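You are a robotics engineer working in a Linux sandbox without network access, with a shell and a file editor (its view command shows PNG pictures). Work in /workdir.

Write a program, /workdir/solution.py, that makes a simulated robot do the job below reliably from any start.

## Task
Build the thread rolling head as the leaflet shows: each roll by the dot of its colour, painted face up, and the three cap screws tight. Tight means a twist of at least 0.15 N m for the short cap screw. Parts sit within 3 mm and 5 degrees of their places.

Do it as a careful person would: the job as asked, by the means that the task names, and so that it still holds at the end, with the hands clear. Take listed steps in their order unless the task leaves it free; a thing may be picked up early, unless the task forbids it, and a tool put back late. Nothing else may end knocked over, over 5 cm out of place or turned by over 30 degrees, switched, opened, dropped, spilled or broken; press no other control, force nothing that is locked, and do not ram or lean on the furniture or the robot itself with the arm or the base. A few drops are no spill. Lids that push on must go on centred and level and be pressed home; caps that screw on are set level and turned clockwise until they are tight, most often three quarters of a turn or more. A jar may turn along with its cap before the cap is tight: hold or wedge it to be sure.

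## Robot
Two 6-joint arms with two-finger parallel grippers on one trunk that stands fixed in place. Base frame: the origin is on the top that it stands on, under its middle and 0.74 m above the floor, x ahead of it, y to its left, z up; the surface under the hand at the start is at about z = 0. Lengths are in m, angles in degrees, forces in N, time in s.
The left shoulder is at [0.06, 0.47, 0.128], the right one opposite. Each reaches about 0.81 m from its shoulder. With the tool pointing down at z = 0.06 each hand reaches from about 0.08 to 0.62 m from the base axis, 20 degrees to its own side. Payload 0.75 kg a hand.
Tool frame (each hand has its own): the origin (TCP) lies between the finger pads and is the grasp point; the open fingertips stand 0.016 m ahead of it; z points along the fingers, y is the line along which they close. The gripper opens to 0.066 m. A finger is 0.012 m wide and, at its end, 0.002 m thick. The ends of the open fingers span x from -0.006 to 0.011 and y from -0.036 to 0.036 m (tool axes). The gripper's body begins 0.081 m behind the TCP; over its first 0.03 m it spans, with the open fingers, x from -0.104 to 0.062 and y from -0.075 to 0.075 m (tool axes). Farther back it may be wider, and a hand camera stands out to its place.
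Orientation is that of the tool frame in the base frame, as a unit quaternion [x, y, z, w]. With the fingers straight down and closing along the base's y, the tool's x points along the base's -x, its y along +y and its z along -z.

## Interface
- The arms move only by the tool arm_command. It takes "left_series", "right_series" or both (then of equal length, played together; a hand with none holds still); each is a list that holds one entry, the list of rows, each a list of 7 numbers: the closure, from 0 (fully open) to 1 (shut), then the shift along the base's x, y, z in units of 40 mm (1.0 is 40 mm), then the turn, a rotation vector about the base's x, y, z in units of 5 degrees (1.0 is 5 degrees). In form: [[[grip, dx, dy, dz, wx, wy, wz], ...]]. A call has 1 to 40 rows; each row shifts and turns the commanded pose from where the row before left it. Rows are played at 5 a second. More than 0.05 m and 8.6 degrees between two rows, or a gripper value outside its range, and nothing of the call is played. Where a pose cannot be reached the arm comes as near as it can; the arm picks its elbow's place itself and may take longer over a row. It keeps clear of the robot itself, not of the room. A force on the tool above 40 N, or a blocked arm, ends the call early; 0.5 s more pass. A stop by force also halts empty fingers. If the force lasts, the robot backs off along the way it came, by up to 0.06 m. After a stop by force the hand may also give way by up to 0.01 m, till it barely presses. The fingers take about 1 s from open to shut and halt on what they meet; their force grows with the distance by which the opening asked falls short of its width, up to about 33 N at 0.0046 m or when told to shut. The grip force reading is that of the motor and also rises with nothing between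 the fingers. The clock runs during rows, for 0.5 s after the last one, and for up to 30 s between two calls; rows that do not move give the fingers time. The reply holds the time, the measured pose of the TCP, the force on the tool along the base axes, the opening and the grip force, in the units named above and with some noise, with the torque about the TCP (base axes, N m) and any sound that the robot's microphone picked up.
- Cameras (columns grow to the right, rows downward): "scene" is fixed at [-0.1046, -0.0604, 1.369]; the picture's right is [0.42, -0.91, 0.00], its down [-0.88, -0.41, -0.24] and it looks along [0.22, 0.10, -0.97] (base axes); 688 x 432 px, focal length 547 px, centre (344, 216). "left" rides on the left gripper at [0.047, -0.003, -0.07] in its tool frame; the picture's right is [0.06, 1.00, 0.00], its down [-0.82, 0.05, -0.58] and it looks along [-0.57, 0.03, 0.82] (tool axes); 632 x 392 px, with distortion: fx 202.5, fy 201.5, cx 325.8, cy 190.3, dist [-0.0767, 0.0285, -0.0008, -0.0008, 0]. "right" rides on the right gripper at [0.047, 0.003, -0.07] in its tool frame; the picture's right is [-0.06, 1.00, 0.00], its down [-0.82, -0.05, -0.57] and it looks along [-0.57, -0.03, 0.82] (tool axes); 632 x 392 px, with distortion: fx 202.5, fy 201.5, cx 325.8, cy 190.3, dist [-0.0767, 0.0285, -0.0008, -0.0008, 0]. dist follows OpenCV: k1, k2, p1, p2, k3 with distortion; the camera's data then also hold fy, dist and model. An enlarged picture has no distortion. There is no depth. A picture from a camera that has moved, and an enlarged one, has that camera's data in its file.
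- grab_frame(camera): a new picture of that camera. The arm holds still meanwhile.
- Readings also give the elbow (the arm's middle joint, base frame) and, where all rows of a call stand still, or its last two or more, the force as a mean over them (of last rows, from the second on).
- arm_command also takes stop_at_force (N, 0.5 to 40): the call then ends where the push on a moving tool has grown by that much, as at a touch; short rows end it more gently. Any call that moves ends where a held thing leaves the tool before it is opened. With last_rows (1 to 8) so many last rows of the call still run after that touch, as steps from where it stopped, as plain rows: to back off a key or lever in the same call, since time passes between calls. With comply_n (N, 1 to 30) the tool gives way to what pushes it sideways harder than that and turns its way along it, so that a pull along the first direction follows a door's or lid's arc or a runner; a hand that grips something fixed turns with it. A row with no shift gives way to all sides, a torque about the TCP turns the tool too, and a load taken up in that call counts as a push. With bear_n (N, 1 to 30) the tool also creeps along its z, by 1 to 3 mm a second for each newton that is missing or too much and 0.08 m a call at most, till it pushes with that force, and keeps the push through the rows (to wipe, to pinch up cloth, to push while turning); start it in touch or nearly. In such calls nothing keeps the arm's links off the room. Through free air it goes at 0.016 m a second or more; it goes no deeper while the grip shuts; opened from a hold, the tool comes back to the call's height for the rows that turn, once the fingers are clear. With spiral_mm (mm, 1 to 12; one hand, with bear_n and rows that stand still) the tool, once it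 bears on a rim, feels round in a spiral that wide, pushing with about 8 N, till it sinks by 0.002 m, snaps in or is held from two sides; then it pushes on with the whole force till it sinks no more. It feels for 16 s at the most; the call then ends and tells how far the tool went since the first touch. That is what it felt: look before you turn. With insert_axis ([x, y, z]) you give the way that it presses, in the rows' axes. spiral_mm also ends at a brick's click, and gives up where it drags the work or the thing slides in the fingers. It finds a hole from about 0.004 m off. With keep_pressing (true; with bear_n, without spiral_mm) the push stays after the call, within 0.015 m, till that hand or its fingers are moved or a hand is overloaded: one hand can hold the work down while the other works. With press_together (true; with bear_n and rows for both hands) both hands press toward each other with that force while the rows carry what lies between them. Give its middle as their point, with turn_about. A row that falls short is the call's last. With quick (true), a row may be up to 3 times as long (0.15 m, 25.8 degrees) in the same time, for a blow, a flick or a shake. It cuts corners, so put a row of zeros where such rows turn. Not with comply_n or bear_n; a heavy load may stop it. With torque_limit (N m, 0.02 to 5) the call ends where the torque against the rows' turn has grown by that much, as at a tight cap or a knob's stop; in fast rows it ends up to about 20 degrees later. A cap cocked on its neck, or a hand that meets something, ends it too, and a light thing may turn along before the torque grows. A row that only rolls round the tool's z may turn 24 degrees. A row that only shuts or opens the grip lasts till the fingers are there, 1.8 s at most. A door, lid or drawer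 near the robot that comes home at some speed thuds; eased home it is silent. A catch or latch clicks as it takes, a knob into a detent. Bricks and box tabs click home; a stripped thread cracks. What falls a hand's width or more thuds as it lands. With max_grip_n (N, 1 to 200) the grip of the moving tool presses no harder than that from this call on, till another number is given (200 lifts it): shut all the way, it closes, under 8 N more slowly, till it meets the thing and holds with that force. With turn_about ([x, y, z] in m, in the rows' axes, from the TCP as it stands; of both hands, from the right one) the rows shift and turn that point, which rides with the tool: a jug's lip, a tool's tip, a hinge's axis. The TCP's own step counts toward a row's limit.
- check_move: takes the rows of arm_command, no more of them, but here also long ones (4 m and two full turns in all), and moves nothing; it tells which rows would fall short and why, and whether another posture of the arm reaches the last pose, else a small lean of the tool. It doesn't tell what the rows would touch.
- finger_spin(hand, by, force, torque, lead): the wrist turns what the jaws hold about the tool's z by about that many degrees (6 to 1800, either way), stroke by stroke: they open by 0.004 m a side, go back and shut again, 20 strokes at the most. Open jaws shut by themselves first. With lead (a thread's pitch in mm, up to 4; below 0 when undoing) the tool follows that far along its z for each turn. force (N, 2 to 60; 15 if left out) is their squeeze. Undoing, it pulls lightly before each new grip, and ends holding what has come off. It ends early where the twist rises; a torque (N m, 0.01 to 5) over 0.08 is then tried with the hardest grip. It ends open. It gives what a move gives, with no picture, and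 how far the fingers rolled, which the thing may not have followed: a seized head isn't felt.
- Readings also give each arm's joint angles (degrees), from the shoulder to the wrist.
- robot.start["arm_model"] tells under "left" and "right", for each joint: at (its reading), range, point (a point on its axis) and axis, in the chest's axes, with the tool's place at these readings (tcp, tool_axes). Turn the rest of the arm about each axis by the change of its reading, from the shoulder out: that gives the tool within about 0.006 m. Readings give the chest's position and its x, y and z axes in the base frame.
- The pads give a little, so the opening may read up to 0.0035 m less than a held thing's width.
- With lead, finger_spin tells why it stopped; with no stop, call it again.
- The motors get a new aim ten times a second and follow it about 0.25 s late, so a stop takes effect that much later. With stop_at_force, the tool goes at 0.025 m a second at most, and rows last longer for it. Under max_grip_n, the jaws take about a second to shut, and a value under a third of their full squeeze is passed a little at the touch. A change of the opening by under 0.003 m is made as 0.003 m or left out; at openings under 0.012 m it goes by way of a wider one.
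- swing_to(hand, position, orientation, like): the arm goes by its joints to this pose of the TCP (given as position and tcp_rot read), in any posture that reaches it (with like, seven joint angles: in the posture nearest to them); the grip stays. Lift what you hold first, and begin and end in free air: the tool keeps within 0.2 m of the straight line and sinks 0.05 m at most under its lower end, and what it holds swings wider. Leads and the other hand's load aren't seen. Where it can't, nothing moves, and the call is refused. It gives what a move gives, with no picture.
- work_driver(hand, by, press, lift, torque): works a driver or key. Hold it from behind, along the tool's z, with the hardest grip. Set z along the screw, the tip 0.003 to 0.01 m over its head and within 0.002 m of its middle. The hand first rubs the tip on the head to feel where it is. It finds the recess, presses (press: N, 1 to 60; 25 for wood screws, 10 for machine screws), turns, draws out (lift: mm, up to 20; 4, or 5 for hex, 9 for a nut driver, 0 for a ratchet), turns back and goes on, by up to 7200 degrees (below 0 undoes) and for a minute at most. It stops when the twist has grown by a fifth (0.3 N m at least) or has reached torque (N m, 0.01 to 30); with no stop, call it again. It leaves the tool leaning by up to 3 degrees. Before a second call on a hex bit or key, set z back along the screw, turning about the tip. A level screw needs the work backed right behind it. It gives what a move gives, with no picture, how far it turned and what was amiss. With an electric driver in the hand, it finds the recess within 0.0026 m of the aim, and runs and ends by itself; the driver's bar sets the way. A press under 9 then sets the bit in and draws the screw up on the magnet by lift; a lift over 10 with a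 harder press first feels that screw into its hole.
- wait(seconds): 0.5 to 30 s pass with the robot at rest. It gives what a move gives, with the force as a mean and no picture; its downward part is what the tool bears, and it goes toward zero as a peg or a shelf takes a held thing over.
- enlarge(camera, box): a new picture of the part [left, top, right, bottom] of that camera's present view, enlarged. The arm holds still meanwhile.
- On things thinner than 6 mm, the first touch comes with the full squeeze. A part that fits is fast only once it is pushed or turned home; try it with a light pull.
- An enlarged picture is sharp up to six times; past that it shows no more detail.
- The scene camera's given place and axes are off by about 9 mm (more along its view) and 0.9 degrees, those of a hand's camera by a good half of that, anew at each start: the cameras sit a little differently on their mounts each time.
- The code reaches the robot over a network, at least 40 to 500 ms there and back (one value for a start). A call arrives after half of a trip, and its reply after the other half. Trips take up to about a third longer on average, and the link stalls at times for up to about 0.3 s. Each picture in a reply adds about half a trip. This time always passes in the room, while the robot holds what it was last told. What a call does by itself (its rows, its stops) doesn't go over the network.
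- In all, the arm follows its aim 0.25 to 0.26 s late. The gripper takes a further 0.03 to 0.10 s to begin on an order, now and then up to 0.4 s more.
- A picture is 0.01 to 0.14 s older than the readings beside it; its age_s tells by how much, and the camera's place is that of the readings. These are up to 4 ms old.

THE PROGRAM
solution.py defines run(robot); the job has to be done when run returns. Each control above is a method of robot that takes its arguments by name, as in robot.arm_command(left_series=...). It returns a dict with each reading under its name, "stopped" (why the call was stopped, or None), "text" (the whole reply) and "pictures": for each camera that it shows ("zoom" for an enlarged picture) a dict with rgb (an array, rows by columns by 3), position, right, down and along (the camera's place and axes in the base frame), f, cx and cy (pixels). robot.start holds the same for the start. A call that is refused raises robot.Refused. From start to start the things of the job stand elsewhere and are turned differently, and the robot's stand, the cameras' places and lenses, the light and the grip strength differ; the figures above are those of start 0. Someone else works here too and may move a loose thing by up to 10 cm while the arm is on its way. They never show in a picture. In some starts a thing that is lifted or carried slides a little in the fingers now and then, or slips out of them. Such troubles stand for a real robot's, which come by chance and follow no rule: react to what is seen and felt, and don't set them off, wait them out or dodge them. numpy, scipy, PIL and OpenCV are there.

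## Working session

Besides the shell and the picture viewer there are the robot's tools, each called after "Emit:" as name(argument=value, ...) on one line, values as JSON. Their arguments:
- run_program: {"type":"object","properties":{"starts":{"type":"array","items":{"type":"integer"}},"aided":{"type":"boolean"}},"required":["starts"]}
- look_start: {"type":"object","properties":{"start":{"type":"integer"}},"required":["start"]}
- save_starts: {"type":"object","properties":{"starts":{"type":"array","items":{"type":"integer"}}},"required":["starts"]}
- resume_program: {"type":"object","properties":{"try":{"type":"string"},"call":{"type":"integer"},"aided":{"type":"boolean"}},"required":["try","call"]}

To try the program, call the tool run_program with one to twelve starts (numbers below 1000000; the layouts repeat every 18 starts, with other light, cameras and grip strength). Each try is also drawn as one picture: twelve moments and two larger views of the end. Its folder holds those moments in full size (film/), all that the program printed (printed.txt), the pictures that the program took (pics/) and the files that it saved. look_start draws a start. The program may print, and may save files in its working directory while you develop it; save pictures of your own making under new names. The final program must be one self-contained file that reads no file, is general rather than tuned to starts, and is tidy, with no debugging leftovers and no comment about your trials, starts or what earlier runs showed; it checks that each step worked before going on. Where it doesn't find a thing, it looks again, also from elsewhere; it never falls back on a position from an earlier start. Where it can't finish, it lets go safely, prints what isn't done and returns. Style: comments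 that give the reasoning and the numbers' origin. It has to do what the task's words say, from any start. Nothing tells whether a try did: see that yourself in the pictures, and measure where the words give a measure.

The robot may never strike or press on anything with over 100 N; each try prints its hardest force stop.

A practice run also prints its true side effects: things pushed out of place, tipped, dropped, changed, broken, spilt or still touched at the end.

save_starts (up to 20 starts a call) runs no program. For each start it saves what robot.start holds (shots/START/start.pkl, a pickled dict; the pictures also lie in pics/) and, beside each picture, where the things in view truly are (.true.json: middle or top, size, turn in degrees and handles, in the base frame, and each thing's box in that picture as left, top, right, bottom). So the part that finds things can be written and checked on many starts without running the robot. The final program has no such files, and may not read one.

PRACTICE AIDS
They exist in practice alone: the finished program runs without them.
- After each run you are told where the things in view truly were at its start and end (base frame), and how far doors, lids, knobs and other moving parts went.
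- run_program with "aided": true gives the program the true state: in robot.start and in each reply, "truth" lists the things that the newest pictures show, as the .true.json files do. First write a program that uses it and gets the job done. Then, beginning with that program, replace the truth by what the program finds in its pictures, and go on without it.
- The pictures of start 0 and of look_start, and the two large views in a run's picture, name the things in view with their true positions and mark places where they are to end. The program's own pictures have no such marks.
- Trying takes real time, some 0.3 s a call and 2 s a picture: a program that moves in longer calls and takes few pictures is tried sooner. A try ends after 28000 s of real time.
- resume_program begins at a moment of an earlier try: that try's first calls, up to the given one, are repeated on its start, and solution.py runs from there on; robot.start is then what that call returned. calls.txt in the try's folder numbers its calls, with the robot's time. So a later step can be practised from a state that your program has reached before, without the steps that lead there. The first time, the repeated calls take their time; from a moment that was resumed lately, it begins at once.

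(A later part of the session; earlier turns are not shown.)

```bash
cd /workdir && cat src/p0*.py src/p1*.py
```

```text
import itertools
from functools import cached_property

import cv2
import numpy as np
from scipy.optimize import least_squares
from scipy.spatial import ConvexHull
from scipy.spatial.transform import Rotation

# Lengths are in m and angles in rad throughout; MM and DEG only make numbers readable.
MM = 0.001
DEG = np.pi / 180
EX, EY, EZ = np.eye(3)


class Trouble(Exception):
    """A step did not work; the caller may look again and repeat it."""


# ---------------------------------------------------------------- small geometry

def unit(v):
    v = np.asarray(v, float)
    return v / np.maximum(np.linalg.norm(v, axis=-1, keepdims=True), 1e-12)


def length(v):
    return np.linalg.norm(v, axis=-1)


def wrap(a):
    return (a + np.pi) % (2 * np.pi) - np.pi


def turn(v):
    """Rotation matrix of a rotation vector."""
    return Rotation.from_rotvec(v).as_matrix()


def rotvec(R):
    return Rotation.from_matrix(R).as_rotvec()


def about(axis, angle):
    """Rotation matrices about one axis, for an angle or an array of angles."""
    return turn(np.multiply.outer(np.ravel(angle), axis)).reshape(np.shape(angle) + (3, 3))


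def heading(a):
    """Level unit vectors at the given angles from the base's x."""
    return np.stack([np.cos(a), np.sin(a), np.zeros_like(a)], -1)


def angle_between(a, b):
    return np.arccos(np.clip(np.sum(unit(a) * unit(b), -1), -1, 1))


def frame_along(z):
    """Some right-handed frame whose third column is z."""
    z = unit(z)
    x = unit(np.cross(EY if abs(z[1]) < 0.9 else EX, z))
    return np.stack([x, np.cross(z, x), z], -1)


class Pose:
    """A rigid placement: position p and rotation matrix R."""

    def __init__(self, p=(0, 0, 0), R=None):
        self.p = np.array(p, float)
        self.R = np.eye(3) if R is None else np.array(R, float)

    def __mul__(self, other):
        return Pose(self(other.p), self.R @ other.R)

    def __call__(self, points):
        return np.asarray(points) @ self.R.T + self.p

    def inverse(self):
        return Pose(-self.p @ self.R, self.R.T)

    def shifted(self, d):
        return Pose(self.p + d, self.R)

    def nudged(self, x):
        """Shifted by x[:3] and turned in place by x[3:], both along its own axes."""
        return self * Pose(x[:3], turn(x[3:]))

    def toward(self, other, t):
        return Pose(self.p + t * (other.p - self.p), turn(t * rotvec(other.R @ self.R.T)) @ self.R)

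    @property
    def axis(self):
        return self.R[:, 2]

    @property
    def yaw(self):
        return np.arctan2(self.R[1, 0], self.R[0, 0])


def flat(x, y, z=0.0, yaw=0.0):
    """A level pose."""
    return Pose((x, y, z), about(EZ, yaw))


def levelled(pose, height):
    """A thing that stands level, with the place that the pose gives it at that height."""
    top = pose(height * EZ)
    return flat(*top[:2], top[2] - height, pose.yaw)


def pointing(yaw, lean=0.0):
    """Tool rotation that points down with its -x side toward yaw, then leans its fingers toward
    that side by lean."""
    return about(EZ, yaw) @ about(EY, np.pi - np.asarray(lean))


class Solid:
    """A convex body, given by its corners; used for what hides what and what would touch what."""

    def __init__(self, corners, planes=None):
        self.corners = np.asarray(corners, float)
        if planes is None:
            planes = np.unique(ConvexHull(self.corners).equations.round(7), axis=0)
        self.planes = planes

    def at(self, pose):
        normals = self.planes[:, :3] @ pose.R.T
        return Solid(pose(self.corners), np.c_[normals, self.planes[:, 3] - normals @ pose.p])

    def gap(self, points):
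        """A lower bound of the points' distances from the solid, negative inside."""
        return (points @ self.planes[:, :3].T + self.planes[:, 3]).max(-1)

    def hides(self, eye, points, grow=0.0):
        """Which of the lines of sight from eye to the points pass through the solid."""
        outside = self.planes[:, :3] @ eye + self.planes[:, 3] - grow
        rate = (points - eye) @ self.planes[:, :3].T
        t = -outside / np.where(np.abs(rate) < 1e-12, 1e-12, rate)
        enter = np.where(rate < 0, t, 0).max(-1)
        leave = np.where(rate >= 0, t, 1).min(-1)
        return enter < np.minimum(leave, 1 - (1.5 * MM + 3 * grow) / length(points - eye))

    def with_shadow(self):
        """The solid with all that lies under it."""
        return Solid(np.vstack([self.corners, self.corners * (1, 1, 0) - 0.05 * EZ]))

    def skin(self, spacing=6 * MM):
        """Points all over the surface, about that far apart."""
        points = []
        for a, b, c in self.corners[ConvexHull(self.corners).simplices]:
            n = int(max(length(a - b), length(b - c), length(c - a)) / spacing * 1.5) + 1
            u, v = np.mgrid[:n + 1, :n + 1].reshape(2, -1) / n
            points.append((a + np.outer(u, b - a) + np.outer(v, c - a))[u + v <= 1 + 1e-9])
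        points = np.vstack(points)
        return points[np.unique(np.round(points / spacing), axis=0, return_index=True)[1]]


def rim(radius, z, centre=(0, 0), count=12):
    a = np.arange(count) * 2 * np.pi / count
    return radius * heading(a) + (centre[0], centre[1], z)


def drum(radius, z0, z1, centre=(0, 0), count=16):
    """An upright cylinder, in mm."""
    return Solid(np.vstack([rim(radius, z, centre, count) for z in (z0, z1)]) * MM)


def brick(xs, ys, zs):
    """A box between pairs of coordinates, in mm."""
    return Solid(np.array([(x, y, z) for x in xs for y in ys for z in zs]) * MM)


# ---------------------------------------------------------------- the arms

# The upper arm is cranked, 0.06 m aside on 0.30 m, so it leads the shoulder's reading by this.
CRANK = np.arctan2(0.06, 0.30)
# Joint ranges of robot.start["arm_model"] less a reserve. The elbow also stays off the stretched
# arm (11 degrees) and the wrist off its singular straight position.
JOINT_LOW = np.array([-172, -101, 28, -172, 8, -172]) * DEG
JOINT_HIGH = np.array([172, 68, 175, 172, 124, 172]) * DEG
# The robot keeps an arm from turning more than 77 degrees toward its trunk (check_move tells).
WAIST_INWARD = 76.7 * DEG
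# A planned pose keeps this far from all these limits, to leave room for corrections.
SPARE = np.array([1.2, 3, 7, 20, 4, 10]) * DEG
FULL_OPENING = 66 * MM
VIEW = (632, 392)                   # a hand camera's picture, in pixels
SQUEEZE = 4.5 * MM                  # the pads give by 3.5 mm at most
TIP = 16 * MM                       # the fingertips stand this far ahead of the TCP


class Arm:
    """One arm: its kinematics, their calibration, and moves that allow for joint friction.

    Poses that go in and out are true poses. The readings are motor angles; `offset` turns them
    into true joint angles, `base` is how the arm truly stands, and `mount` is the camera's true
    pose on the tool.
    """

    def __init__(self, robot, name):
        self.robot, self.name = robot, name
        start = robot.start
        model = start["arm_model"][name]
        points = np.array(model["point"])
        self.shoulder = points[1] + start["chest position"]
        self.links = length(np.diff([points[1], points[3], points[5], model["tcp"]], axis=0))
        # The left arm is the right one mirrored: waist and both rolls count the other way.
        way = np.sign(model["axis"][0][2])
        self.signs = np.array([way, 1, 1, way, 1, way])
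        self.low, self.high = JOINT_LOW.copy(), JOINT_HIGH.copy()
        (self.high if way > 0 else self.low)[0] = way * WAIST_INWARD
        self.offset, self.base = np.zeros(6), Pose()
        self.read(start)
        self.lens = start["pictures"][name]
        self.read_mount = self.nominal(self.q).inverse() * camera_pose(self.lens)
        self.mount = self.read_mount
        self.lose_aim()
        self.closure = 0.0
        self.held = None
        self.cast = None                # its camera's colour shift
        self.calibrated = False
        self.shunned = []               # readings at which something went wrong

    # ---- kinematics

    def chain(self, q):
        """Elbow, wrist, TCP, tool rotation and joint axes for joint angles q (..., 6)."""
        q = np.asarray(q)
        waist = about(EZ, q[..., 0])
        fore = waist @ about(EY, q[..., 1] + q[..., 2])
        rolled = fore @ about(EZ, q[..., 3])
        R = rolled @ about(EY, q[..., 4]) @ about(EZ, q[..., 5])
        elbow = self.shoulder + self.links[0] * (waist @ about(EY, q[..., 1] + CRANK))[..., 2]
        wrist = elbow + self.links[1] * fore[..., 2]
        axes = np.stack([waist[..., 2], waist[..., 1], waist[..., 1], fore[..., 2],
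                         rolled[..., 1], R[..., 2]], -2)
        return elbow, wrist, wrist + self.links[2] * R[..., 2], R, axes

    def nominal(self, q):
        return Pose(*self.chain(q)[2:4])

    def inverse(self, p, R):
        """Joint angles for TCP poses (..., 3) and (..., 3, 3), elbow up; NaN beyond the reach."""
        upper, fore, tool = self.links
        w = p - tool * R[..., 2] - self.shoulder
        span = length(w)
        waist = np.arctan2(w[..., 1], w[..., 0])
        slope = np.arctan2(length(w[..., :2]), w[..., 2])
        far = span >= upper + fore
        span = np.clip(span, 0.02, upper + fore - 1e-9)
        shoulder = slope - np.arccos((upper**2 + span**2 - fore**2) / (2 * upper * span)) - CRANK
        forearm = slope + np.arccos((fore**2 + span**2 - upper**2) / (2 * fore * span))
        M = np.swapaxes(about(EZ, waist) @ about(EY, forearm), -1, -2) @ R
        q = np.stack([waist, shoulder, forearm - shoulder, np.arctan2(M[..., 1, 2], M[..., 0, 2]),
                      np.arccos(np.clip(M[..., 2, 2], -1, 1)),
                      np.arctan2(M[..., 2, 1], -M[..., 2, 0])], -1)
        return np.where(far[..., None], np.nan, q)

    def true(self, q):
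        return self.base * self.nominal(q + self.offset)

    def solve(self, p, R, spare=0.0):
        """The readings at which the tool truly has these poses; NaN where it cannot."""
        q = self.inverse(self.base.inverse()(p), self.base.R.T @ R) - self.offset
        fine = np.all((q > self.low + spare) & (q < self.high - spare), -1)
        return np.where(fine[..., None], q, np.nan)

    def tools(self, q):
        """Positions and rotations of the tool for an array of readings."""
        _, _, p, R, _ = self.chain(q + self.offset)
        return self.base(p), self.base.R @ R

    def reaches(self, pose):
        return not np.isnan(self.solve(pose.p, pose.R)[0])

    @property
    def pose(self):
        return self.true(self.q)

    def calibrate(self, views):
        """Find the joints' offsets and the camera's mount from views of one resting thing, each
        the readings and the thing's pose as the camera saw it. Returns the thing's pose in the
        arm's own frame, and the misfit in units of a view's usual error (0.25 mm, 0.12 degrees)."""
        first = self.nominal(views[0][0]) * self.read_mount * views[0][1]
        level, middle = flat(*first.p[:2], 0, first.yaw), 0.04 * EZ
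        # How far each unknown may stray. The waist's offset cannot be told from a turned base.
        spread = np.r_[np.array([0.01, 0.6, 0.6, 2.5, 2, 2.5]) * DEG, 0.003, 0.003, 0.007, [0.5 * DEG] * 3,
                       0.1, 0.1, 0.003, 0.5 * DEG, 0.5 * DEG, 0.5]

        def misses(x):
            x = x * spread
            mount, thing = self.read_mount.nudged(x[6:12]), level.nudged(x[12:])
            seen = [self.nominal(q + x[:6]) * mount * pose for q, pose in views]
            return np.r_[np.ravel([[(s(middle) - thing(middle)) / (0.25 * MM),
                                    rotvec(s.R @ thing.R.T) / (0.12 * DEG)] for s in seen]), x / spread]

        best = least_squares(misses, least_squares(misses, np.zeros(18)).x, loss="soft_l1", f_scale=2)
        x = best.x * spread
        self.offset, self.mount = x[:6], self.read_mount.nudged(x[6:12])
        return level.nudged(x[12:]), np.sqrt(np.mean(best.fun[:-18]**2))

    # ---- readings

    def read(self, reply):
        """Take joint angles from a reply. Their own reading is rounded to 0.1 degree (0.9 mm at
        the tool), so they are refined with the TCP and the elbow, which read to 0.1 mm."""
        get = lambda key: np.array(reply[f"{self.name}_{key}"], float)
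        q = get("joint angles")[[0, 1, 3, 4, 5, 6]] * DEG * self.signs
        elbow, wrist, tcp, R, axes = self.chain(q)
        pivots = np.array([self.shoulder, self.shoulder, elbow, wrist, wrist, wrist])
        at_elbow = np.cross(axes, elbow - pivots) * (np.arange(6) < 2)[:, None]
        A = np.vstack([np.cross(axes, tcp - pivots).T / (0.08 * MM), at_elbow.T / (0.15 * MM),
                       axes.T / (0.06 * DEG), np.eye(6) / (0.04 * DEG)])
        b = np.r_[(get("position") - tcp) / (0.08 * MM), (get("elbow") - elbow) / (0.15 * MM),
                  rotvec(Rotation.from_quat(get("tcp_rot")).as_matrix() @ R.T) / (0.06 * DEG),
                  np.zeros(6)]
        self.q = q + np.linalg.lstsq(A, b, rcond=None)[0]
        self.opening = float(get("gripper_width"))
        self.force, self.torque = get("ft_force"), get("torque")
        self.reply = reply

    def angles_of(self, picture):
        """The readings at the moment of a picture; the arm creeps a little after a move."""
        tool = camera_pose(picture) * self.read_mount.inverse()
        q = self.inverse(tool.p, tool.R)
        q = self.q + wrap(q - self.q)
        return q if np.all(np.abs(q - self.q) < 3 * DEG) else self.q

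    # ---- moves

    def give(self, q):
        """How far each joint sags under the arm's weight, and its slack: how far its aim must lead
        it before friction lets it slide. Both grow with the levers of the links beyond the joint
        (in m); the factors are fitted to commanded and read angles of slow moves."""
        elbow, wrist, tcp, _, axes = self.chain(q)
        upper, fore, hand = (axes @ np.cross(EZ, link) for link in np.diff([self.shoulder, elbow, wrist, tcp], axis=0))
        on_elbow = 0.75 * fore[2] + 0.3 * hand[2]
        on_shoulder = upper[1] + on_elbow
        sag = np.array([0, 2.6 * on_shoulder, 3 * on_elbow, 3 * hand[3], 3 * hand[4], 0])
        slack = np.array([0.15, 0.1 + 1.7 * abs(on_shoulder), 0.36, 0.15, 0.17, 0.09])
        return sag * DEG, slack * DEG

    def lose_aim(self):
        """Where the robot's aim is not known, it is the one at which the arm would rest so."""
        self.aim = self.q - self.give(self.q)[0]

    def play(self, path, touching=False, pause=0):
        """Lead the joints through the readings in path, one row each. Each joint is aimed against
        its sag, and ahead by its slack in its direction of travel."""
        rows, at, aim, way = [], self.q.copy(), self.aim, np.zeros(6)
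        for q in list(path) + [None] * pause:
            new = aim
            if q is not None:
                moving = np.abs(q - at) > 0.01 * DEG
                way, at = np.where(moving, np.sign(q - at), way), np.where(moving, q, at)
                sag, slack = self.give(at)
                new = at - sag + way * slack
            a, b = self.nominal(aim), self.nominal(new)
            shift, spin = (b.p - a.p) / 0.04, rotvec(b.R @ a.R.T) / (5 * DEG)
            # A row may shift by 1.25 units and turn by 1.72, or by 4.8 if it only rolls.
            rolls = np.allclose(new[:5], aim[:5], atol=1e-7)
            parts = int(max(length(shift) / 1.24, length(spin) / (4.7 if rolls else 1.7))) + 1
            rows += [[float(self.closure), *(shift / parts).tolist(), *(spin / parts).tolist()]] * parts
            aim = new
        before = self.q  #DBG
        for i in range(0, len(rows), 40):
            self.read(self.robot.arm_command(**{self.name + "_series": [rows[i:i + 40]]}))
            stop, short = self.reply["stopped"], "out of reach" in self.reply["text"]
            if stop or short:
                self.robot.say('STOP', stop, [l for l in self.reply['text'].split('\n') if 'reach' in l], self.q / DEG, at / DEG)  #DBG
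                self.lose_aim()
                if short:
                    self.shunned.append(at)
                self.feel_load()
                raise Trouble(f"the {self.name} arm was stopped: {stop or 'out of reach'}")
        self.robot.note('play', self.name, at=at, aim=aim, q=self.q, before=before, way=way, touching=touching)  #DBG
        self.aim = aim
        if not touching:            # in touch it is the work that holds a joint back
            self.learn(np.abs(way) * (self.q - at), way[1] != 0)

    def learn(self, miss, lifting):
        """Put part of what the joints ended up off down to their aims. A move's own scatter is
        about as large as the lasting error, except in height, which a load changes."""
        self.aim = self.aim + 0.4 * miss
        if lifting:
            now, meant = self.nominal(self.q).p, self.nominal(self.q - miss).p
            self.aim[1] += 0.5 * (meant[2] - now[2]) / max(length((now - self.shoulder)[:2]), 0.2)

    def between(self, a, b, step=35 * MM):
        """Rows from readings a to b along a straight line in joint space, easing in and out."""
        ts = np.linspace(0, 1, 9)[:, None]
        _, _, p, R, _ = self.chain(a + ts * (b - a))
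        far = length(np.diff(p, axis=0)).max() * 8
        spin = length(rotvec(R[1:] @ np.swapaxes(R[:-1], 1, 2))).max() * 8
        count = int(max(far / step, spin / (7.6 * DEG))) + 1
        pace = np.ones(count) if count < 3 else np.r_[0.5, np.ones(count - 1), 0.5]
        return list(a + (np.cumsum(pace) / pace.sum())[:, None] * (b - a))

    def line(self, goal, step=25 * MM, start=None):
        """Rows along a straight line of the tool to the pose goal."""
        start = start or self.pose
        count = int(max(length(goal.p - start.p) / step, length(rotvec(goal.R @ start.R.T)) / (7 * DEG))) + 1
        return self.through([start.toward(goal, (k + 1) / count) for k in range(count)])

    def through(self, poses):
        """Rows through these poses of the tool."""
        path = self.solve(np.array([x.p for x in poses]), np.array([x.R for x in poses]))
        if np.isnan(path).any():
            raise Trouble("a pose is out of reach")
        return list(path)

    def ease_to(self, goal, point=np.zeros(3), step=10 * MM, touching=False):
        """A slow straight move that is exact for a point of the tool frame.

        Every joint that moves stops about 0.1 degree off, so the waist and the wrist's joints stay
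        as they are if they are nearly right; shoulder and elbow make up for the wrist.
        """
        path = np.array(self.line(goal, step))
        idle = (np.abs(path - self.q).max(0) < 0.5 * DEG) & (np.arange(6) > 2)
        for q in path:
            place = self.true(q)(point)
            q[idle] = self.q[idle]
            now = self.true(q)(point)
            rates = np.array([self.true(q + 1e-5 * e)(point) - now for e in np.eye(6)[:3]]) / 1e-5
            q[:3] += np.linalg.solve(rates.T, place - now)
        if np.abs(path[:, 0] - self.q[0]).max() * length((goal(point) - self.shoulder)[:2]) < 0.9 * MM:
            path[:, 0] = self.q[0]
        path = [self.q, *path]
        # The first row only takes up the slack, the last is short, and the pause lets it settle.
        path.insert(-1, 0.25 * path[-2] + 0.75 * path[-1])
        path[0] = self.q + np.clip(path[1] - self.q, -0.011 * DEG, 0.011 * DEG)
        self.play(path, touching, pause=3)

    def off_by(self, goal, point=np.zeros(3)):
        return self.pose(point) - goal(point)

    def trim(self, goal, point, across):
        """Turn the waist till a point of the tool is that near to its goal's bearing. The waist
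        rests while the tool moves up or down, so this lasts."""
        for _ in range(7):
            now, there = ((pose(point) - self.shoulder)[:2] for pose in (self.pose, goal))
            angle = wrap(np.arctan2(*there[::-1]) - np.arctan2(*now[::-1]))
            self.robot.say('    trim', angle * length(now) / MM, self.off_by(goal, point) / MM)  #DBG
            if abs(angle) * length(now) < across:
                break
            self.play([self.q + angle * np.eye(6)[0]], pause=2)
            across *= 1.1

    def roll_to(self, reading):
        """Roll the tool about its z alone, which goes three times as fast as other turns."""
        angle = reading - self.q[5]
        angles = np.linspace(0, angle, int(abs(angle) / (23 * DEG)) + 2)
        angles[0] = 0.02 * DEG * np.sign(angle)
        self.play(self.q + np.outer(angles, np.eye(6)[5]), touching=True)

    def roll_room(self):
        """The readings of the last joint between which the tool may roll where it is."""
        ends = self.q[5] + np.sort(self.reply[f"{self.name} joints allow a turn about the tool's z of"]) * DEG
        return np.clip(ends + (10 * DEG, -10 * DEG), -160 * DEG, 160 * DEG)

    def set_opening(self, opening):
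        """Open or shut the fingers; they halt on what they meet."""
        self.closure = np.clip(1 - opening / FULL_OPENING, 0, 1)
        self.play([], pause=3)

    def feel_load(self):
        """Give the load up as lost if the fingers have shut farther than its width allows."""
        if self.held and self.opening < self.held.shape.width - SQUEEZE:
            self.held = None

    # ---- its camera

    def shoot(self, box):
        """An enlarged picture of the box (left, top, right, bottom), moved to fit the view."""
        box, size = np.reshape(box, (2, 2)), np.array(VIEW)
        box = box - np.minimum(box[0], 0) - np.maximum(box[1] - size, 0)
        reply = self.robot.enlarge(camera=self.name, box=np.clip(box, 0, size).astype(int).ravel().tolist())
        return Shot(reply["pictures"]["zoom"], self)

    def shoot_at(self, points, margin):
        """An enlarged picture that holds the points with a margin around them."""
        v = (self.pose * self.mount).inverse()(np.atleast_2d(points))
        depth = np.maximum(v[:, 2:], 0.03)
        xy = np.clip(v[:, :2] / depth, -1.8, 1.8)
        r2 = np.sum(xy**2, 1, keepdims=True)
        k1, k2 = self.lens["dist"][:2]
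        pixels = xy * (1 + k1 * r2 + k2 * r2**2) * self.lens["f"] + (self.lens["cx"], self.lens["cy"])
        pad = self.lens["f"] * margin / depth
        low, high = (pixels - pad).min(0), (pixels + pad).max(0)
        half = np.array(VIEW) / 2 * np.clip(((high - low) / VIEW).max(), 1 / 6, 1)  # sharp up to six times
        return self.shoot([(low + high) / 2 - half, (low + high) / 2 + half])


def camera_pose(picture):
    """A picture's given camera pose, with x right, y down and z along the view."""
    U, _, V = np.linalg.svd(np.array([picture["right"], picture["down"], picture["along"]]).T)
    return Pose(picture["position"], U @ V)
```

```bash
cd /workdir && cat src/p2*.py src/p3*.py
```

```text
# ---------------------------------------------------------------- pictures

# Colours are handled as logarithms: brightness, red over green and blue over green. Exposure and
# colour cast then only add constants, which the green mat of the bench gives away.
MAT = np.array([0.0, -0.42, -0.20])         # the mat's own colour in neutral light
ANY, BRIGHTER, DARKER = np.zeros(3), np.array([1.0, 0, 0]), np.array([-1.0, 0, 0])


def opposed(v):
    """Red, green and blue as their mean, red less green and blue less green."""
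    return np.dstack([v.mean(2), v[..., 0] - v[..., 1], v[..., 2] - v[..., 1]])


class View:
    """What a hand's camera would see with the tool at some pose."""

    def __init__(self, arm, tool):
        self.arm, self.opening, self.held = arm, arm.opening, arm.held
        self.f, self.size = arm.lens["f"], np.array(VIEW)
        self.centre = self.size / 2
        self.locate(tool)

    def locate(self, tool):
        self.tool, self.camera = tool, tool * self.arm.mount
        self.fingers = [s.at(tool) for s in fingers(self.opening)]
        self.load = [s.at(tool) for s in self.held.solids] if self.held else []
        self.margin = (1.2 if self.arm.calibrated else 9) * MM      # round the fingers

    def project(self, points):
        v = (np.asarray(points) - self.camera.p) @ self.camera.R
        return v[..., :2] / np.maximum(v[..., 2:], 1e-3) * self.f + self.centre

    def rays(self, pixels):
        v = (np.asarray(pixels, float) - self.centre) / self.f
        return unit(np.concatenate([v, np.ones_like(v[..., :1])], -1) @ self.camera.R.T)

    def on_level(self, pixels, z):
        """Where the pixels' lines of sight meet the level z."""
        rays = self.rays(pixels)
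        return self.camera.p + rays * (z - self.camera.p[2]) / np.minimum(rays[..., 2:], -0.05)

    def scale(self, point):
        """Pixels per metre at a point."""
        return self.f / max((point - self.camera.p) @ self.camera.axis, 0.02)

    def sees(self, points, solids=(), past_load=False):
        """Which points are in the picture and not hidden by the hand, its load or the solids."""
        pixels = self.project(points)
        seen = np.all((pixels > 3) & (pixels < self.size - 4), -1)
        for solid in self.fingers + ([] if past_load else self.load):
            seen &= ~solid.hides(self.camera.p, points, self.margin)
        for solid in solids:
            seen &= ~solid.hides(self.camera.p, points)
        return seen

    def visible(self, shape, pose, solids=(), past_load=False):
        """The visible edge points of a shape, and their share of its outline."""
        outline = shape.outline(pose.inverse()(self.camera.p))
        seen = self.sees(pose(outline[:, 0]), list(solids) + [s.at(pose) for s in shape.hiding], past_load)
        return outline[seen], seen.mean()


class Shot(View):
    """An enlarged picture of a hand's camera."""

    def __init__(self, picture, arm):
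        self.q = arm.angles_of(picture)
        super().__init__(arm, arm.true(self.q))
        self.f, self.centre = picture["f"], np.array([picture["cx"], picture["cy"]]) - 0.5
        smooth = cv2.GaussianBlur(np.asarray(picture["rgb"], np.float32), (0, 0), 0.9) + 8
        self.size = np.array(smooth.shape[1::-1])
        self.colours = opposed(np.log(smooth))
        _, red, blue = self.balance()
        # Edges are located on plain values: in logarithms they would shift toward the dark side.
        self.plain = opposed(smooth / np.exp(np.float32([red, 0, blue])))
        self.rgb = picture["rgb"]; self.fits = []; arm.robot.shot(self)  #DBG

    def balance(self):
        """Shift the colours so that the mat gets its own; keep the last shift if little is seen."""
        sample = self.colours[::4, ::4].reshape(-1, 3)
        known = self.arm.cast
        c = sample - (0 if known is None else known)
        wide = 0.22 if known is None else 0.10
        mat = (np.abs(c[:, 1] - MAT[1]) < wide) & (np.abs(c[:, 2] - MAT[2]) < wide) & (sample[:, 0] > 3.9)
        if mat.mean() > 0.1:
            shift = np.median(sample[mat], 0) - MAT
            self.arm.cast = shift if known is None else np.r_[shift[0], 0.8 * known[1:] + 0.2 * shift[1:]]
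        cast = np.float32([4.8, 0, 0] if self.arm.cast is None else self.arm.cast)
        self.colours -= cast
        return cast

    def sample(self, pixels, image=None):
        pixels = np.atleast_3d(np.float32(pixels))
        return cv2.remap(self.colours if image is None else image, pixels[..., 0], pixels[..., 1],
                         cv2.INTER_LINEAR, borderMode=cv2.BORDER_REPLICATE)

    def share(self, paint, points, solids=(), past_load=False):
        """The share of the points in view that have this colour; NaN if hardly any are in view."""
        seen = self.sees(points, solids, past_load)
        if seen.mean() < 0.25:
            return np.nan
        return is_paint(paint, self.sample(self.project(points[seen])[None])[0]).mean()

    def mask(self, paint):
        """The pixels of one colour, but for those on the hand and its load."""
        free = np.ones(self.size[::-1], np.uint8)
        for solid in self.fingers + self.load:
            front = solid.corners[(solid.corners - self.camera.p) @ self.camera.axis > 0.015]
            hull = cv2.convexHull(np.clip(self.project(front), -9000, 9000).astype(np.int32))
            cv2.fillConvexPoly(free, hull, 0)
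        free = cv2.distanceTransform(free, cv2.DIST_L2, 3) > self.scale(self.tool.p) * self.margin
        return is_paint(paint, self.colours) & free

    def blobs(self, mask, z, least, most):
        """Connected patches of a mask, as they would lie on the level z, if their area (mm^2) fits."""
        count, labels, stats, _ = cv2.connectedComponentsWithStats(mask.astype(np.uint8))
        found = []
        for i in np.flatnonzero(stats[1:, 4] >= 12) + 1:
            x, y, w, h, _ = stats[i]
            pixels = np.argwhere(labels[y:y + h, x:x + w] == i)[:, ::-1] + (x, y)
            points = self.on_level(pixels, z)
            depth = (points - self.camera.p) @ self.camera.axis
            areas = depth**3 / self.f**2 / max(self.camera.p[2] - z, 0.01) / MM**2
            if least <= areas.sum() <= most:
                found.append(Blob(points, areas, pixels))
        return found


class Blob:
    def __init__(self, points, areas, pixels):
        self.points, self.pixels, self.area = points, pixels, areas.sum()
        self.centre = areas @ points / self.area
        spread, axes = np.linalg.eigh(np.cov(points[:, :2].T, aweights=areas))
        self.width, self.length = np.sqrt(12 * np.maximum(spread, 0))   # of a rectangle that wide
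        self.yaw = np.arctan2(axes[1, 1], axes[0, 1])


def is_paint(paint, colours):
    """The colour classes, with brightness counted from the mat's."""
    light, red, blue = np.moveaxis(colours, -1, 0)
    if paint == "red":
        return (red > 0.5) & (red - blue > 0.5) & (blue > -0.5) & (light > -0.9)
    if paint == "yellow":
        return (blue < -0.5) & (red > -0.03) & (red < 0.55) & (light > -0.6)
    if paint == "blue":
        return (blue > 0.27) & (blue - red > 0.55) & (light > -0.8)
    if paint == "grey":
        return (np.abs(red) < 0.2) & (blue > -0.14) & (blue < 0.22) & (light > -0.6)
    if paint == "pale":
        return (np.abs(red) < 0.2) & (blue > -0.14) & (blue < 0.22) & (light > -0.1)
    if paint == "black":
        return light < -0.7
    return (np.abs(red - MAT[1]) < 0.17) & (np.abs(blue - MAT[2]) < 0.14) & (light > -0.7)


# ---------------------------------------------------------------- fitting shapes to edges
# An outline is an array of edge points, each of four rows: place, tangent, outward direction and
# the change of colour to expect on the way out (zero: any).

def circle(radius, z, centre=(0, 0), change=ANY, count=24):
    """A level circle, in mm."""
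    a = (np.arange(count) + 0.5) * 2 * np.pi / count
    out = heading(a)
    return np.stack([(radius * out + (centre[0], centre[1], z)) * MM, heading(a + np.pi / 2), out,
                     np.broadcast_to(change, out.shape)], 1)


def stretch(a, b, out, change=ANY, count=8):
    """A straight edge, in mm."""
    a, b = np.array(a, float), np.array(b, float)
    places = (a + ((np.arange(count) + 0.5) / count)[:, None] * (b - a)) * MM
    return np.stack(np.broadcast_arrays(places, unit(b - a), unit(out), change), 1)


def polygon(corners, z, change=ANY, spacing=4.0):
    """A level polygon with its corners counter-clockwise, in mm."""
    corners = np.c_[corners, np.full(len(corners), z)]
    return np.vstack([stretch(a, b, np.cross(b - a, EZ), change, int(length(b - a) / spacing) + 1)
                      for a, b in zip(corners, np.roll(corners, -1, 0))])


def silhouette(profile, eye, change=ANY):
    """The contour that a turned part shows to an eye (in m, in the part's frame). The profile
    lists radius and height (in mm) from the middle of its underside to the middle of its top."""
    profile, eye, edges = np.array(profile, float), eye / MM, []
    steps = unit(np.diff(profile, axis=0))
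    for (r, z), before, after in zip(profile[1:], steps, steps[1:]):
        if before[0] * after[1] <= before[1] * after[0]:
            continue                                    # a hollow corner shows no contour
        ring = circle(r, z, change=change, count=int(3 * r) + 12)
        normals = [dz * ring[:, 2] - dr * EZ for dr, dz in (before, after)]
        faces = [np.sum(n * (eye - ring[:, 0] / MM), 1) > 0 for n in normals]
        ring[:, 2] = unit(normals[0] + normals[1])
        edges.append(ring[faces[0] != faces[1]])
    for (r, z0), (r1, z1) in zip(profile, profile[1:]):
        if r == r1 and r < length(eye[:2]):
            sides = heading(np.arctan2(eye[1], eye[0]) + np.array([1, -1]) * np.arccos(r / length(eye[:2])))
            count = int((z1 - z0) / 1.5 * length(unit(eye)[:2])) + 1
            edges += [stretch(r * s + z0 * EZ, r * s + z1 * EZ, s, change, count) for s in sides]
    return np.vstack(edges)


def trace(shot, pose, outline):
    """An outline's pixels and their outward normals."""
    points = pose(outline[:, 0])
    pixels = shot.project(points)
    along, out = (shot.project(points + 1e-4 * outline[:, k] @ pose.R.T) - pixels for k in (1, 2))
    normals = unit(along[:, ::-1] * (1, -1))
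    return pixels, normals * np.where(np.sum(normals * out, 1) < 0, -1, 1)[:, None]


def steepness(shot, pixels, normals, changes, offsets):
    """How fast the colour changes as expected at offsets along the normals, per pixel and as a
    share of the brightness there."""
    line = pixels[:, None] + offsets[:, None] * normals[:, None]
    ahead, behind = (shot.sample(line + side * normals[:, None], shot.plain) for side in (1, -1))
    change = (ahead - behind) / (ahead + behind)[..., :1].mean(1, keepdims=True)
    return np.where(changes.any(1)[:, None], np.einsum("ijk,ik->ij", change, changes), length(change))


EDGE = 0.022        # a change per pixel that stands well clear of the pictures' grain


def best_shift(shot, pose, outline, reach):
    """The pose shifted across the line of sight, by up to reach, to where most edges agree."""
    pixels, normals = trace(shot, pose, outline)
    scale = shot.scale(pose(outline[:, 0].mean(0)))
    step = max(1.5, reach * scale / 16)
    grid = np.arange(-reach * scale, reach * scale + step / 2, step)
    shifts = np.stack(np.meshgrid(grid, grid), -1).reshape(-1, 2)
    blurred = cv2.GaussianBlur(shot.colours, (0, 0), step / 2)
    places = pixels + shifts[:, None]
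    change = shot.sample(places + normals * step, blurred) - shot.sample(places - normals * step, blurred)
    changes = outline[:, 3]
    strength = np.where(changes.any(1), np.sum(change * changes, -1), length(change))
    votes = np.clip(strength, -0.1, 0.3).mean(1) * (1 - 0.1 * length(shifts) / (reach * scale))
    return shifts[np.argmax(votes)]


def fit(shot, shape, start, sigma, reach=2 * MM, search=0.0, solids=(), in_hand=False):
    """Move a shape from the pose start until its outline lies on the picture's edges.

    sigma says how far it may stray along and about the base's axes (in hand: the tool's). reach
    is how far off an edge may be at first, search how far to look for the shape as a whole before
    that. The solids may hide pieces of it.
    """
    sigma, pivot = np.asarray(sigma, float), start(shape.middle)
    axes = shot.tool.R if in_hand else np.eye(3)

    def placed(x):
        R = turn(axes @ x[3:])
        return Pose(pivot + axes @ x[:3] + R @ (start.p - pivot), R @ start.R)

    def misses(x):
        return np.sum((shot.project(placed(x)(outline[:, 0])) - targets) * normals, 1)

    def improved(x, weights, soft):
        """One Gauss-Newton step toward the targets; misses above soft (px) count for little."""
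        base = misses(x)
        J = np.stack([(misses(x + 1e-5 * e) - base) / 1e-5 for e in np.eye(6)], 1)
        step = np.zeros(6)
        for k in range(4):
            w = weights / (1 + ((base + J @ step) / (soft * (2 if k == 0 else 1)))**2) / max(soft, 1)**2
            step = -np.linalg.solve(J.T @ (J * w[:, None]) + np.diag(sigma**-2), J.T @ (w * base) + x / sigma**2)
        return x + step

    x, scale = np.zeros(6), shot.scale(pivot)
    for width in [0] * bool(search) + list(np.geomspace(max(reach * scale, 2.5), max(0.4 * MM * scale, 2.0), 4)):
        outline, seen = shot.visible(shape, placed(x), solids, in_hand)
        if len(outline) < 8:
            return Thing(shape, start, 0.0, seen)
        pixels, normals = trace(shot, placed(x), outline)
        if not width:
            targets = pixels + best_shift(shot, start, outline, search)
            x = improved(x, 1e3, 30)
            continue
        # Each edge point goes for the steepest change near it, located between the samples.
        offsets = np.arange(-width, width + 0.25, 0.5)
        steep = steepness(shot, pixels, normals, outline[:, 3], offsets)
        peak = (steep[:, 1:-1] >= steep[:, :-2]) & (steep[:, 1:-1] >= steep[:, 2:])
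        liking = np.sqrt(np.maximum(steep[:, 1:-1], 0)) * peak * np.exp(-0.5 * (offsets[1:-1] / width)**2)
        k, i = np.argmax(liking, 1) + 1, np.arange(len(outline))
        a, b, c = steep[i, k - 1], steep[i, k], steep[i, k + 1]
        offset = offsets[k] + 0.5 * np.clip(0.5 * (a - c) / np.minimum(a - 2 * b + c, -1e-9), -1, 1)
        weights = np.clip(b / EDGE - 0.4, 0, 1) * peak[i, k - 1]
        targets = pixels + offset[:, None] * normals
        x = improved(x, weights, width / 3)
    good = weights * (np.abs(misses(x)) < max(1.0, 0.3 * MM * scale))
    shot.fits.append((shot.project(placed(x)(outline[:, 0])), good))  #DBG
    return Thing(shape, placed(x), good.mean(), seen, scale, outline[good > 0.5, 0])


# ---------------------------------------------------------------- shapes
# Sizes are in mm, measured on close pictures. Each part's frame has its origin in the middle of
# its underside and z up, as the part sits in the finished head.

def taper(*sections):
    """A solid through rectangles, each given as z, (x from, to), (y from, to), in mm."""
    return Solid(np.array([(x, y, z) for z, xs, ys in sections for x in xs for y in ys]) * MM)


# The hand in the tool frame. The fingers close in toward their tips, so that is where they pinch.
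FINGER = taper((16, (-2, 9), (0, 2.5)), (-35, (-24, 24), (4, 24)), (-52, (-30, 28), (6, 28)),
               (-81, (-22, 22), (8, 28)))
PINCH = np.array([3.0, 0, 13]) * MM
HAND = [brick((-24, 24), (-75, 75), (-111, -79)),           # the rail
        brick((20, 64), (-12, 12), (-90, -64)),             # the camera
        brick((-110, -20), (-26, 26), (-140, -88)),         # the housing opposite it
        drum(38, -240, -110, count=8)]                      # the wrist


def fingers(opening):
    return [FINGER.at(Pose(side * opening / 2 * EY, np.diag([1, side, 1]))) for side in (1, -1)]


class Shape:
    """What a kind of thing looks like and what room it takes.

    top and under are the edges on its upper and lower faces, profile is that of a turned part
    (contour: how its colour differs from the mat's), and hiding are solids that may hide its own
    edges. A part to be handled has the width that the fingers grip, at the height grip.
    """

    def __init__(self, name, solids, top=(), under=(), profile=None, contour=ANY, hiding=(), width=0, grip=0):
        self.name, self.solids, self.hiding = name, list(solids), list(hiding)
        self.top, self.under = (np.vstack([np.zeros((0, 4, 3)), *edges]) for edges in (top, under))
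        self.profile, self.contour = profile, contour
        self.width, self.grip = width * MM, grip * MM * EZ
        self.corners = np.vstack([s.corners for s in self.solids])
        self.height = self.corners[:, 2].max()
        self.middle = self.height / 2 * EZ

    def outline(self, eye):
        edges = [self.top[self.top[:, 0, 2] < eye[2]], self.under[self.under[:, 0, 2] > eye[2]]]
        return np.vstack(edges + ([silhouette(self.profile, eye, self.contour)] if self.profile else []))

    @cached_property
    def skin(self):
        return np.vstack([s.skin(5 * MM) for s in self.solids])


class Thing:
    """A shape at a pose. If it comes from a picture, proof are the points of its outline that lie
    on real edges, support is their share of the visible ones, seen the share that is visible, and
    scale the pixels per metre."""

    def __init__(self, shape, pose, support=0.0, seen=0.0, scale=0.0, proof=np.zeros((0, 3))):
        self.shape, self.pose, self.support, self.seen, self.proof = shape, pose, support, seen, proof
        self.quality = support**2 * seen * scale
        self.centre = pose(shape.middle)

    @cached_property
    def solids(self):
        return [s.at(self.pose) for s in self.shape.solids]

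    @cached_property
    def obstacles(self):
        """Its solids down to the bench: what is clear of these can go straight up."""
        return [s.with_shadow() for s in self.solids]


BODY_TOP, POST_TOP = 34.0, 69.2
JOURNAL, SPINDLE_LENGTH, RING_HEIGHT, ROLL_HEIGHT, PLATE_TOP, SHANK = 13.0, 61.0, 8.5, 26.0, 8.0, 20.0
BLOCK_TOP, BLOCK_FLOOR = 22.0, 5.0
THIRDS = np.arange(3) * 2 * np.pi / 3
PAINTS = ("red", "blue", "yellow")      # the dots, counter-clockwise from the body's x
DOTS, SEATS, POSTS = (r * heading(THIRDS)[:, :2] for r in (49, 28, -45))
# The way from grey or green toward each colour: brightness, red less green, blue less green.
TOWARD = {"red": unit([0, 1, 0.1]), "blue": unit([0, -0.3, 1]), "yellow": unit([0.3, 0.4, -0.9]),
          "grey": unit([0, 0.9, 0.4])}

BODY = Shape("body", [drum(57, 0, BODY_TOP)] + [drum(7.7, BODY_TOP, POST_TOP, c) for c in POSTS],
             top=[circle(55.85, BODY_TOP, count=72), circle(12.8, BODY_TOP, change=BRIGHTER)]
             + [circle(6.0, BODY_TOP, c, -TOWARD[paint]) for c, paint in zip(DOTS, PAINTS)]
             + [circle(6.05, BODY_TOP, c, BRIGHTER) for c in SEATS]
             + [circle(r, POST_TOP, c, change) for c in POSTS for r, change in ((7.5, DARKER), (4.85, BRIGHTER))],
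             hiding=[drum(8, BODY_TOP, POST_TOP - 1, c) for c in POSTS])

SPINDLE = Shape("spindle", [drum(7, JOURNAL, 48), drum(5, 0, SPINDLE_LENGTH)],
                top=[circle(3.8, SPINDLE_LENGTH)], under=[circle(3.8, 0)],
                profile=[(0, 0), (3.8, 0), (4.9, 1.1), (4.9, 13), (6.2, 13), (6.9, 13.7), (6.9, 47.3), (6.2, 48),
                         (4.9, 48), (4.9, 59.9), (3.8, 61), (0, 61)],
                hiding=[drum(6.7, 14, 47), drum(4.7, 1.5, 59.5)], width=13.8, grip=35)

RING = Shape("ring", [drum(13, 0, RING_HEIGHT)],
             top=[circle(12.5, RING_HEIGHT, change=-TOWARD["yellow"], count=40),
                  circle(8.0, RING_HEIGHT, change=TOWARD["yellow"], count=40)],
             width=25.8, grip=5.5)

ROLLS = [Shape(paint + " roll", [drum(18, 0, ROLL_HEIGHT)],
               top=[circle(15.45, ROLL_HEIGHT, change=-TOWARD[paint], count=48),
                    circle(8.5, ROLL_HEIGHT, change=TOWARD[paint], count=40)],
               under=[circle(7.2, 0, change=BRIGHTER, count=40)],
               profile=[(0, 0), (15.6, 0), (17.9, 2.5), (17.9, 23.5), (15.6, 26), (0, 26)],
               contour=-TOWARD["grey"], width=35.8, grip=17) for paint in PAINTS]

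# A flat corner beside each spindle's hole, a blunt one round each screw's.
PLATE_CORNERS = np.array([(about(EZ, a + b) @ (x, y, 0))[:2] for a in THIRDS for b, x, y in
                          ((0, 40.1, 0), (np.pi / 3, 53.9, -6), (np.pi / 3, 55.55, 0), (np.pi / 3, 53.9, 6))])
PLATE = Shape("plate", [Solid(np.array([(*c, z) for c in PLATE_CORNERS for z in (0, PLATE_TOP)]) * MM),
                        drum(18.2, PLATE_TOP, 22)],
              top=[polygon(PLATE_CORNERS, PLATE_TOP, DARKER)] + [circle(4.75, PLATE_TOP, c, BRIGHTER) for c in POSTS]
              + [circle(5.45, PLATE_TOP, c, BRIGHTER) for c in SEATS],
              profile=[(0, PLATE_TOP), (18.1, PLATE_TOP), (18.1, 22), (0, 22)], contour=BRIGHTER,
              hiding=[drum(17.6, PLATE_TOP + 0.5, 21.5)], width=36.2, grip=15.5)

SCREW = Shape("screw", [drum(6.6, SHANK, 28), drum(4, 0, SHANK)],
              profile=[(0, 0), (2.4, 0), (3.75, 1.5), (3.75, 20), (6.1, 20), (6.45, 20.3), (6.45, 27.6), (6.05, 28),
                       (0, 28)],
              contour=BRIGHTER, hiding=[drum(6.2, 20.4, 27.5), drum(3.5, 1.5, 20)], width=12.9, grip=24)


def block(name, half, holes, more=()):
    """A block with clipped corners, 44 mm wide; holes are its places for parts, along its x."""
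    corners = [(half, -19), (half, 19), (half - 3, 22), (3 - half, 22),
               (-half, 19), (-half, -19), (3 - half, -22), (half - 3, -22)]
    shape = Shape(name, [brick((-half, half), (-22, 22), (0, BLOCK_TOP)), *more], [polygon(corners, BLOCK_TOP, DARKER)])
    shape.half, shape.holes = half * MM, [Pose(np.array([x, 0, BLOCK_FLOOR]) * MM) for x in holes]
    return shape


SPINDLE_BLOCK = block("spindle block", 65.8, (-44, 0, 44))
# The hex key stands in a tube at the +x end, its handle across the block; it may lean a little.
KEY = np.array([66, 0, 116]) * MM
SCREW_BLOCK = block("screw block", 87.8, (-66, -22, 22),
                    [drum(8, BLOCK_TOP, 105, (66, 0)), brick((54, 78), (-39, 39), (104, 126))])
# The leaflet leans back from its front edge (along y) on a stand.
LEAFLET = Shape("leaflet", [taper((0, (-3, 200), (-225, 225)), (3, (-3, 200), (-225, 225)), (260, (170, 200), (-225, 225)))])
# Until the bench has been seen, anything up to the key's height may stand anywhere on it, and the
# leaflet right behind that.
UNSEEN = Shape("unseen", [brick((-200, 900), (-900, 900), (0, 130)),
                          taper((0, (430, 900), (-900, 900)), (400, (690, 900), (-900, 900)))])
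# The robot's own trunk, and the stand of either arm.
TRUNK = Shape("trunk", [drum(62, 0, 600, count=8)])
STAND = Shape("arm's stand", [drum(112, 0, 15, count=12), drum(75, 0, 130, count=8)])


def resting(shape, place, yaw=0.0, tilt=0.0):
    """The pose of a shape that rests on the bench with its middle over place, its top tilted
    toward yaw."""
    R = about(EZ, yaw) @ about(EY, tilt)
    middle = R @ shape.middle
    return Pose((place[0] - middle[0], place[1] - middle[1], -(shape.corners @ R[2]).min()), R)


SCREW_TILT = 81 * DEG       # a lying screw rests on the rim of its head and on its tip


def upright_at(shape, place):
    """The poses in which a part can stand at a place."""
    return [resting(shape, place, yaw) for yaw in np.arange(4 if shape is PLATE else 1) * 30 * DEG]


def lying_at(shape, place):
    """The poses in which a part can lie on its side at a place."""
    yaws = np.arange(0 if shape in (RING, PLATE) else 8) * 45 * DEG
    return [resting(shape, place, yaw, SCREW_TILT if shape is SCREW else np.pi / 2) for yaw in yaws]
```

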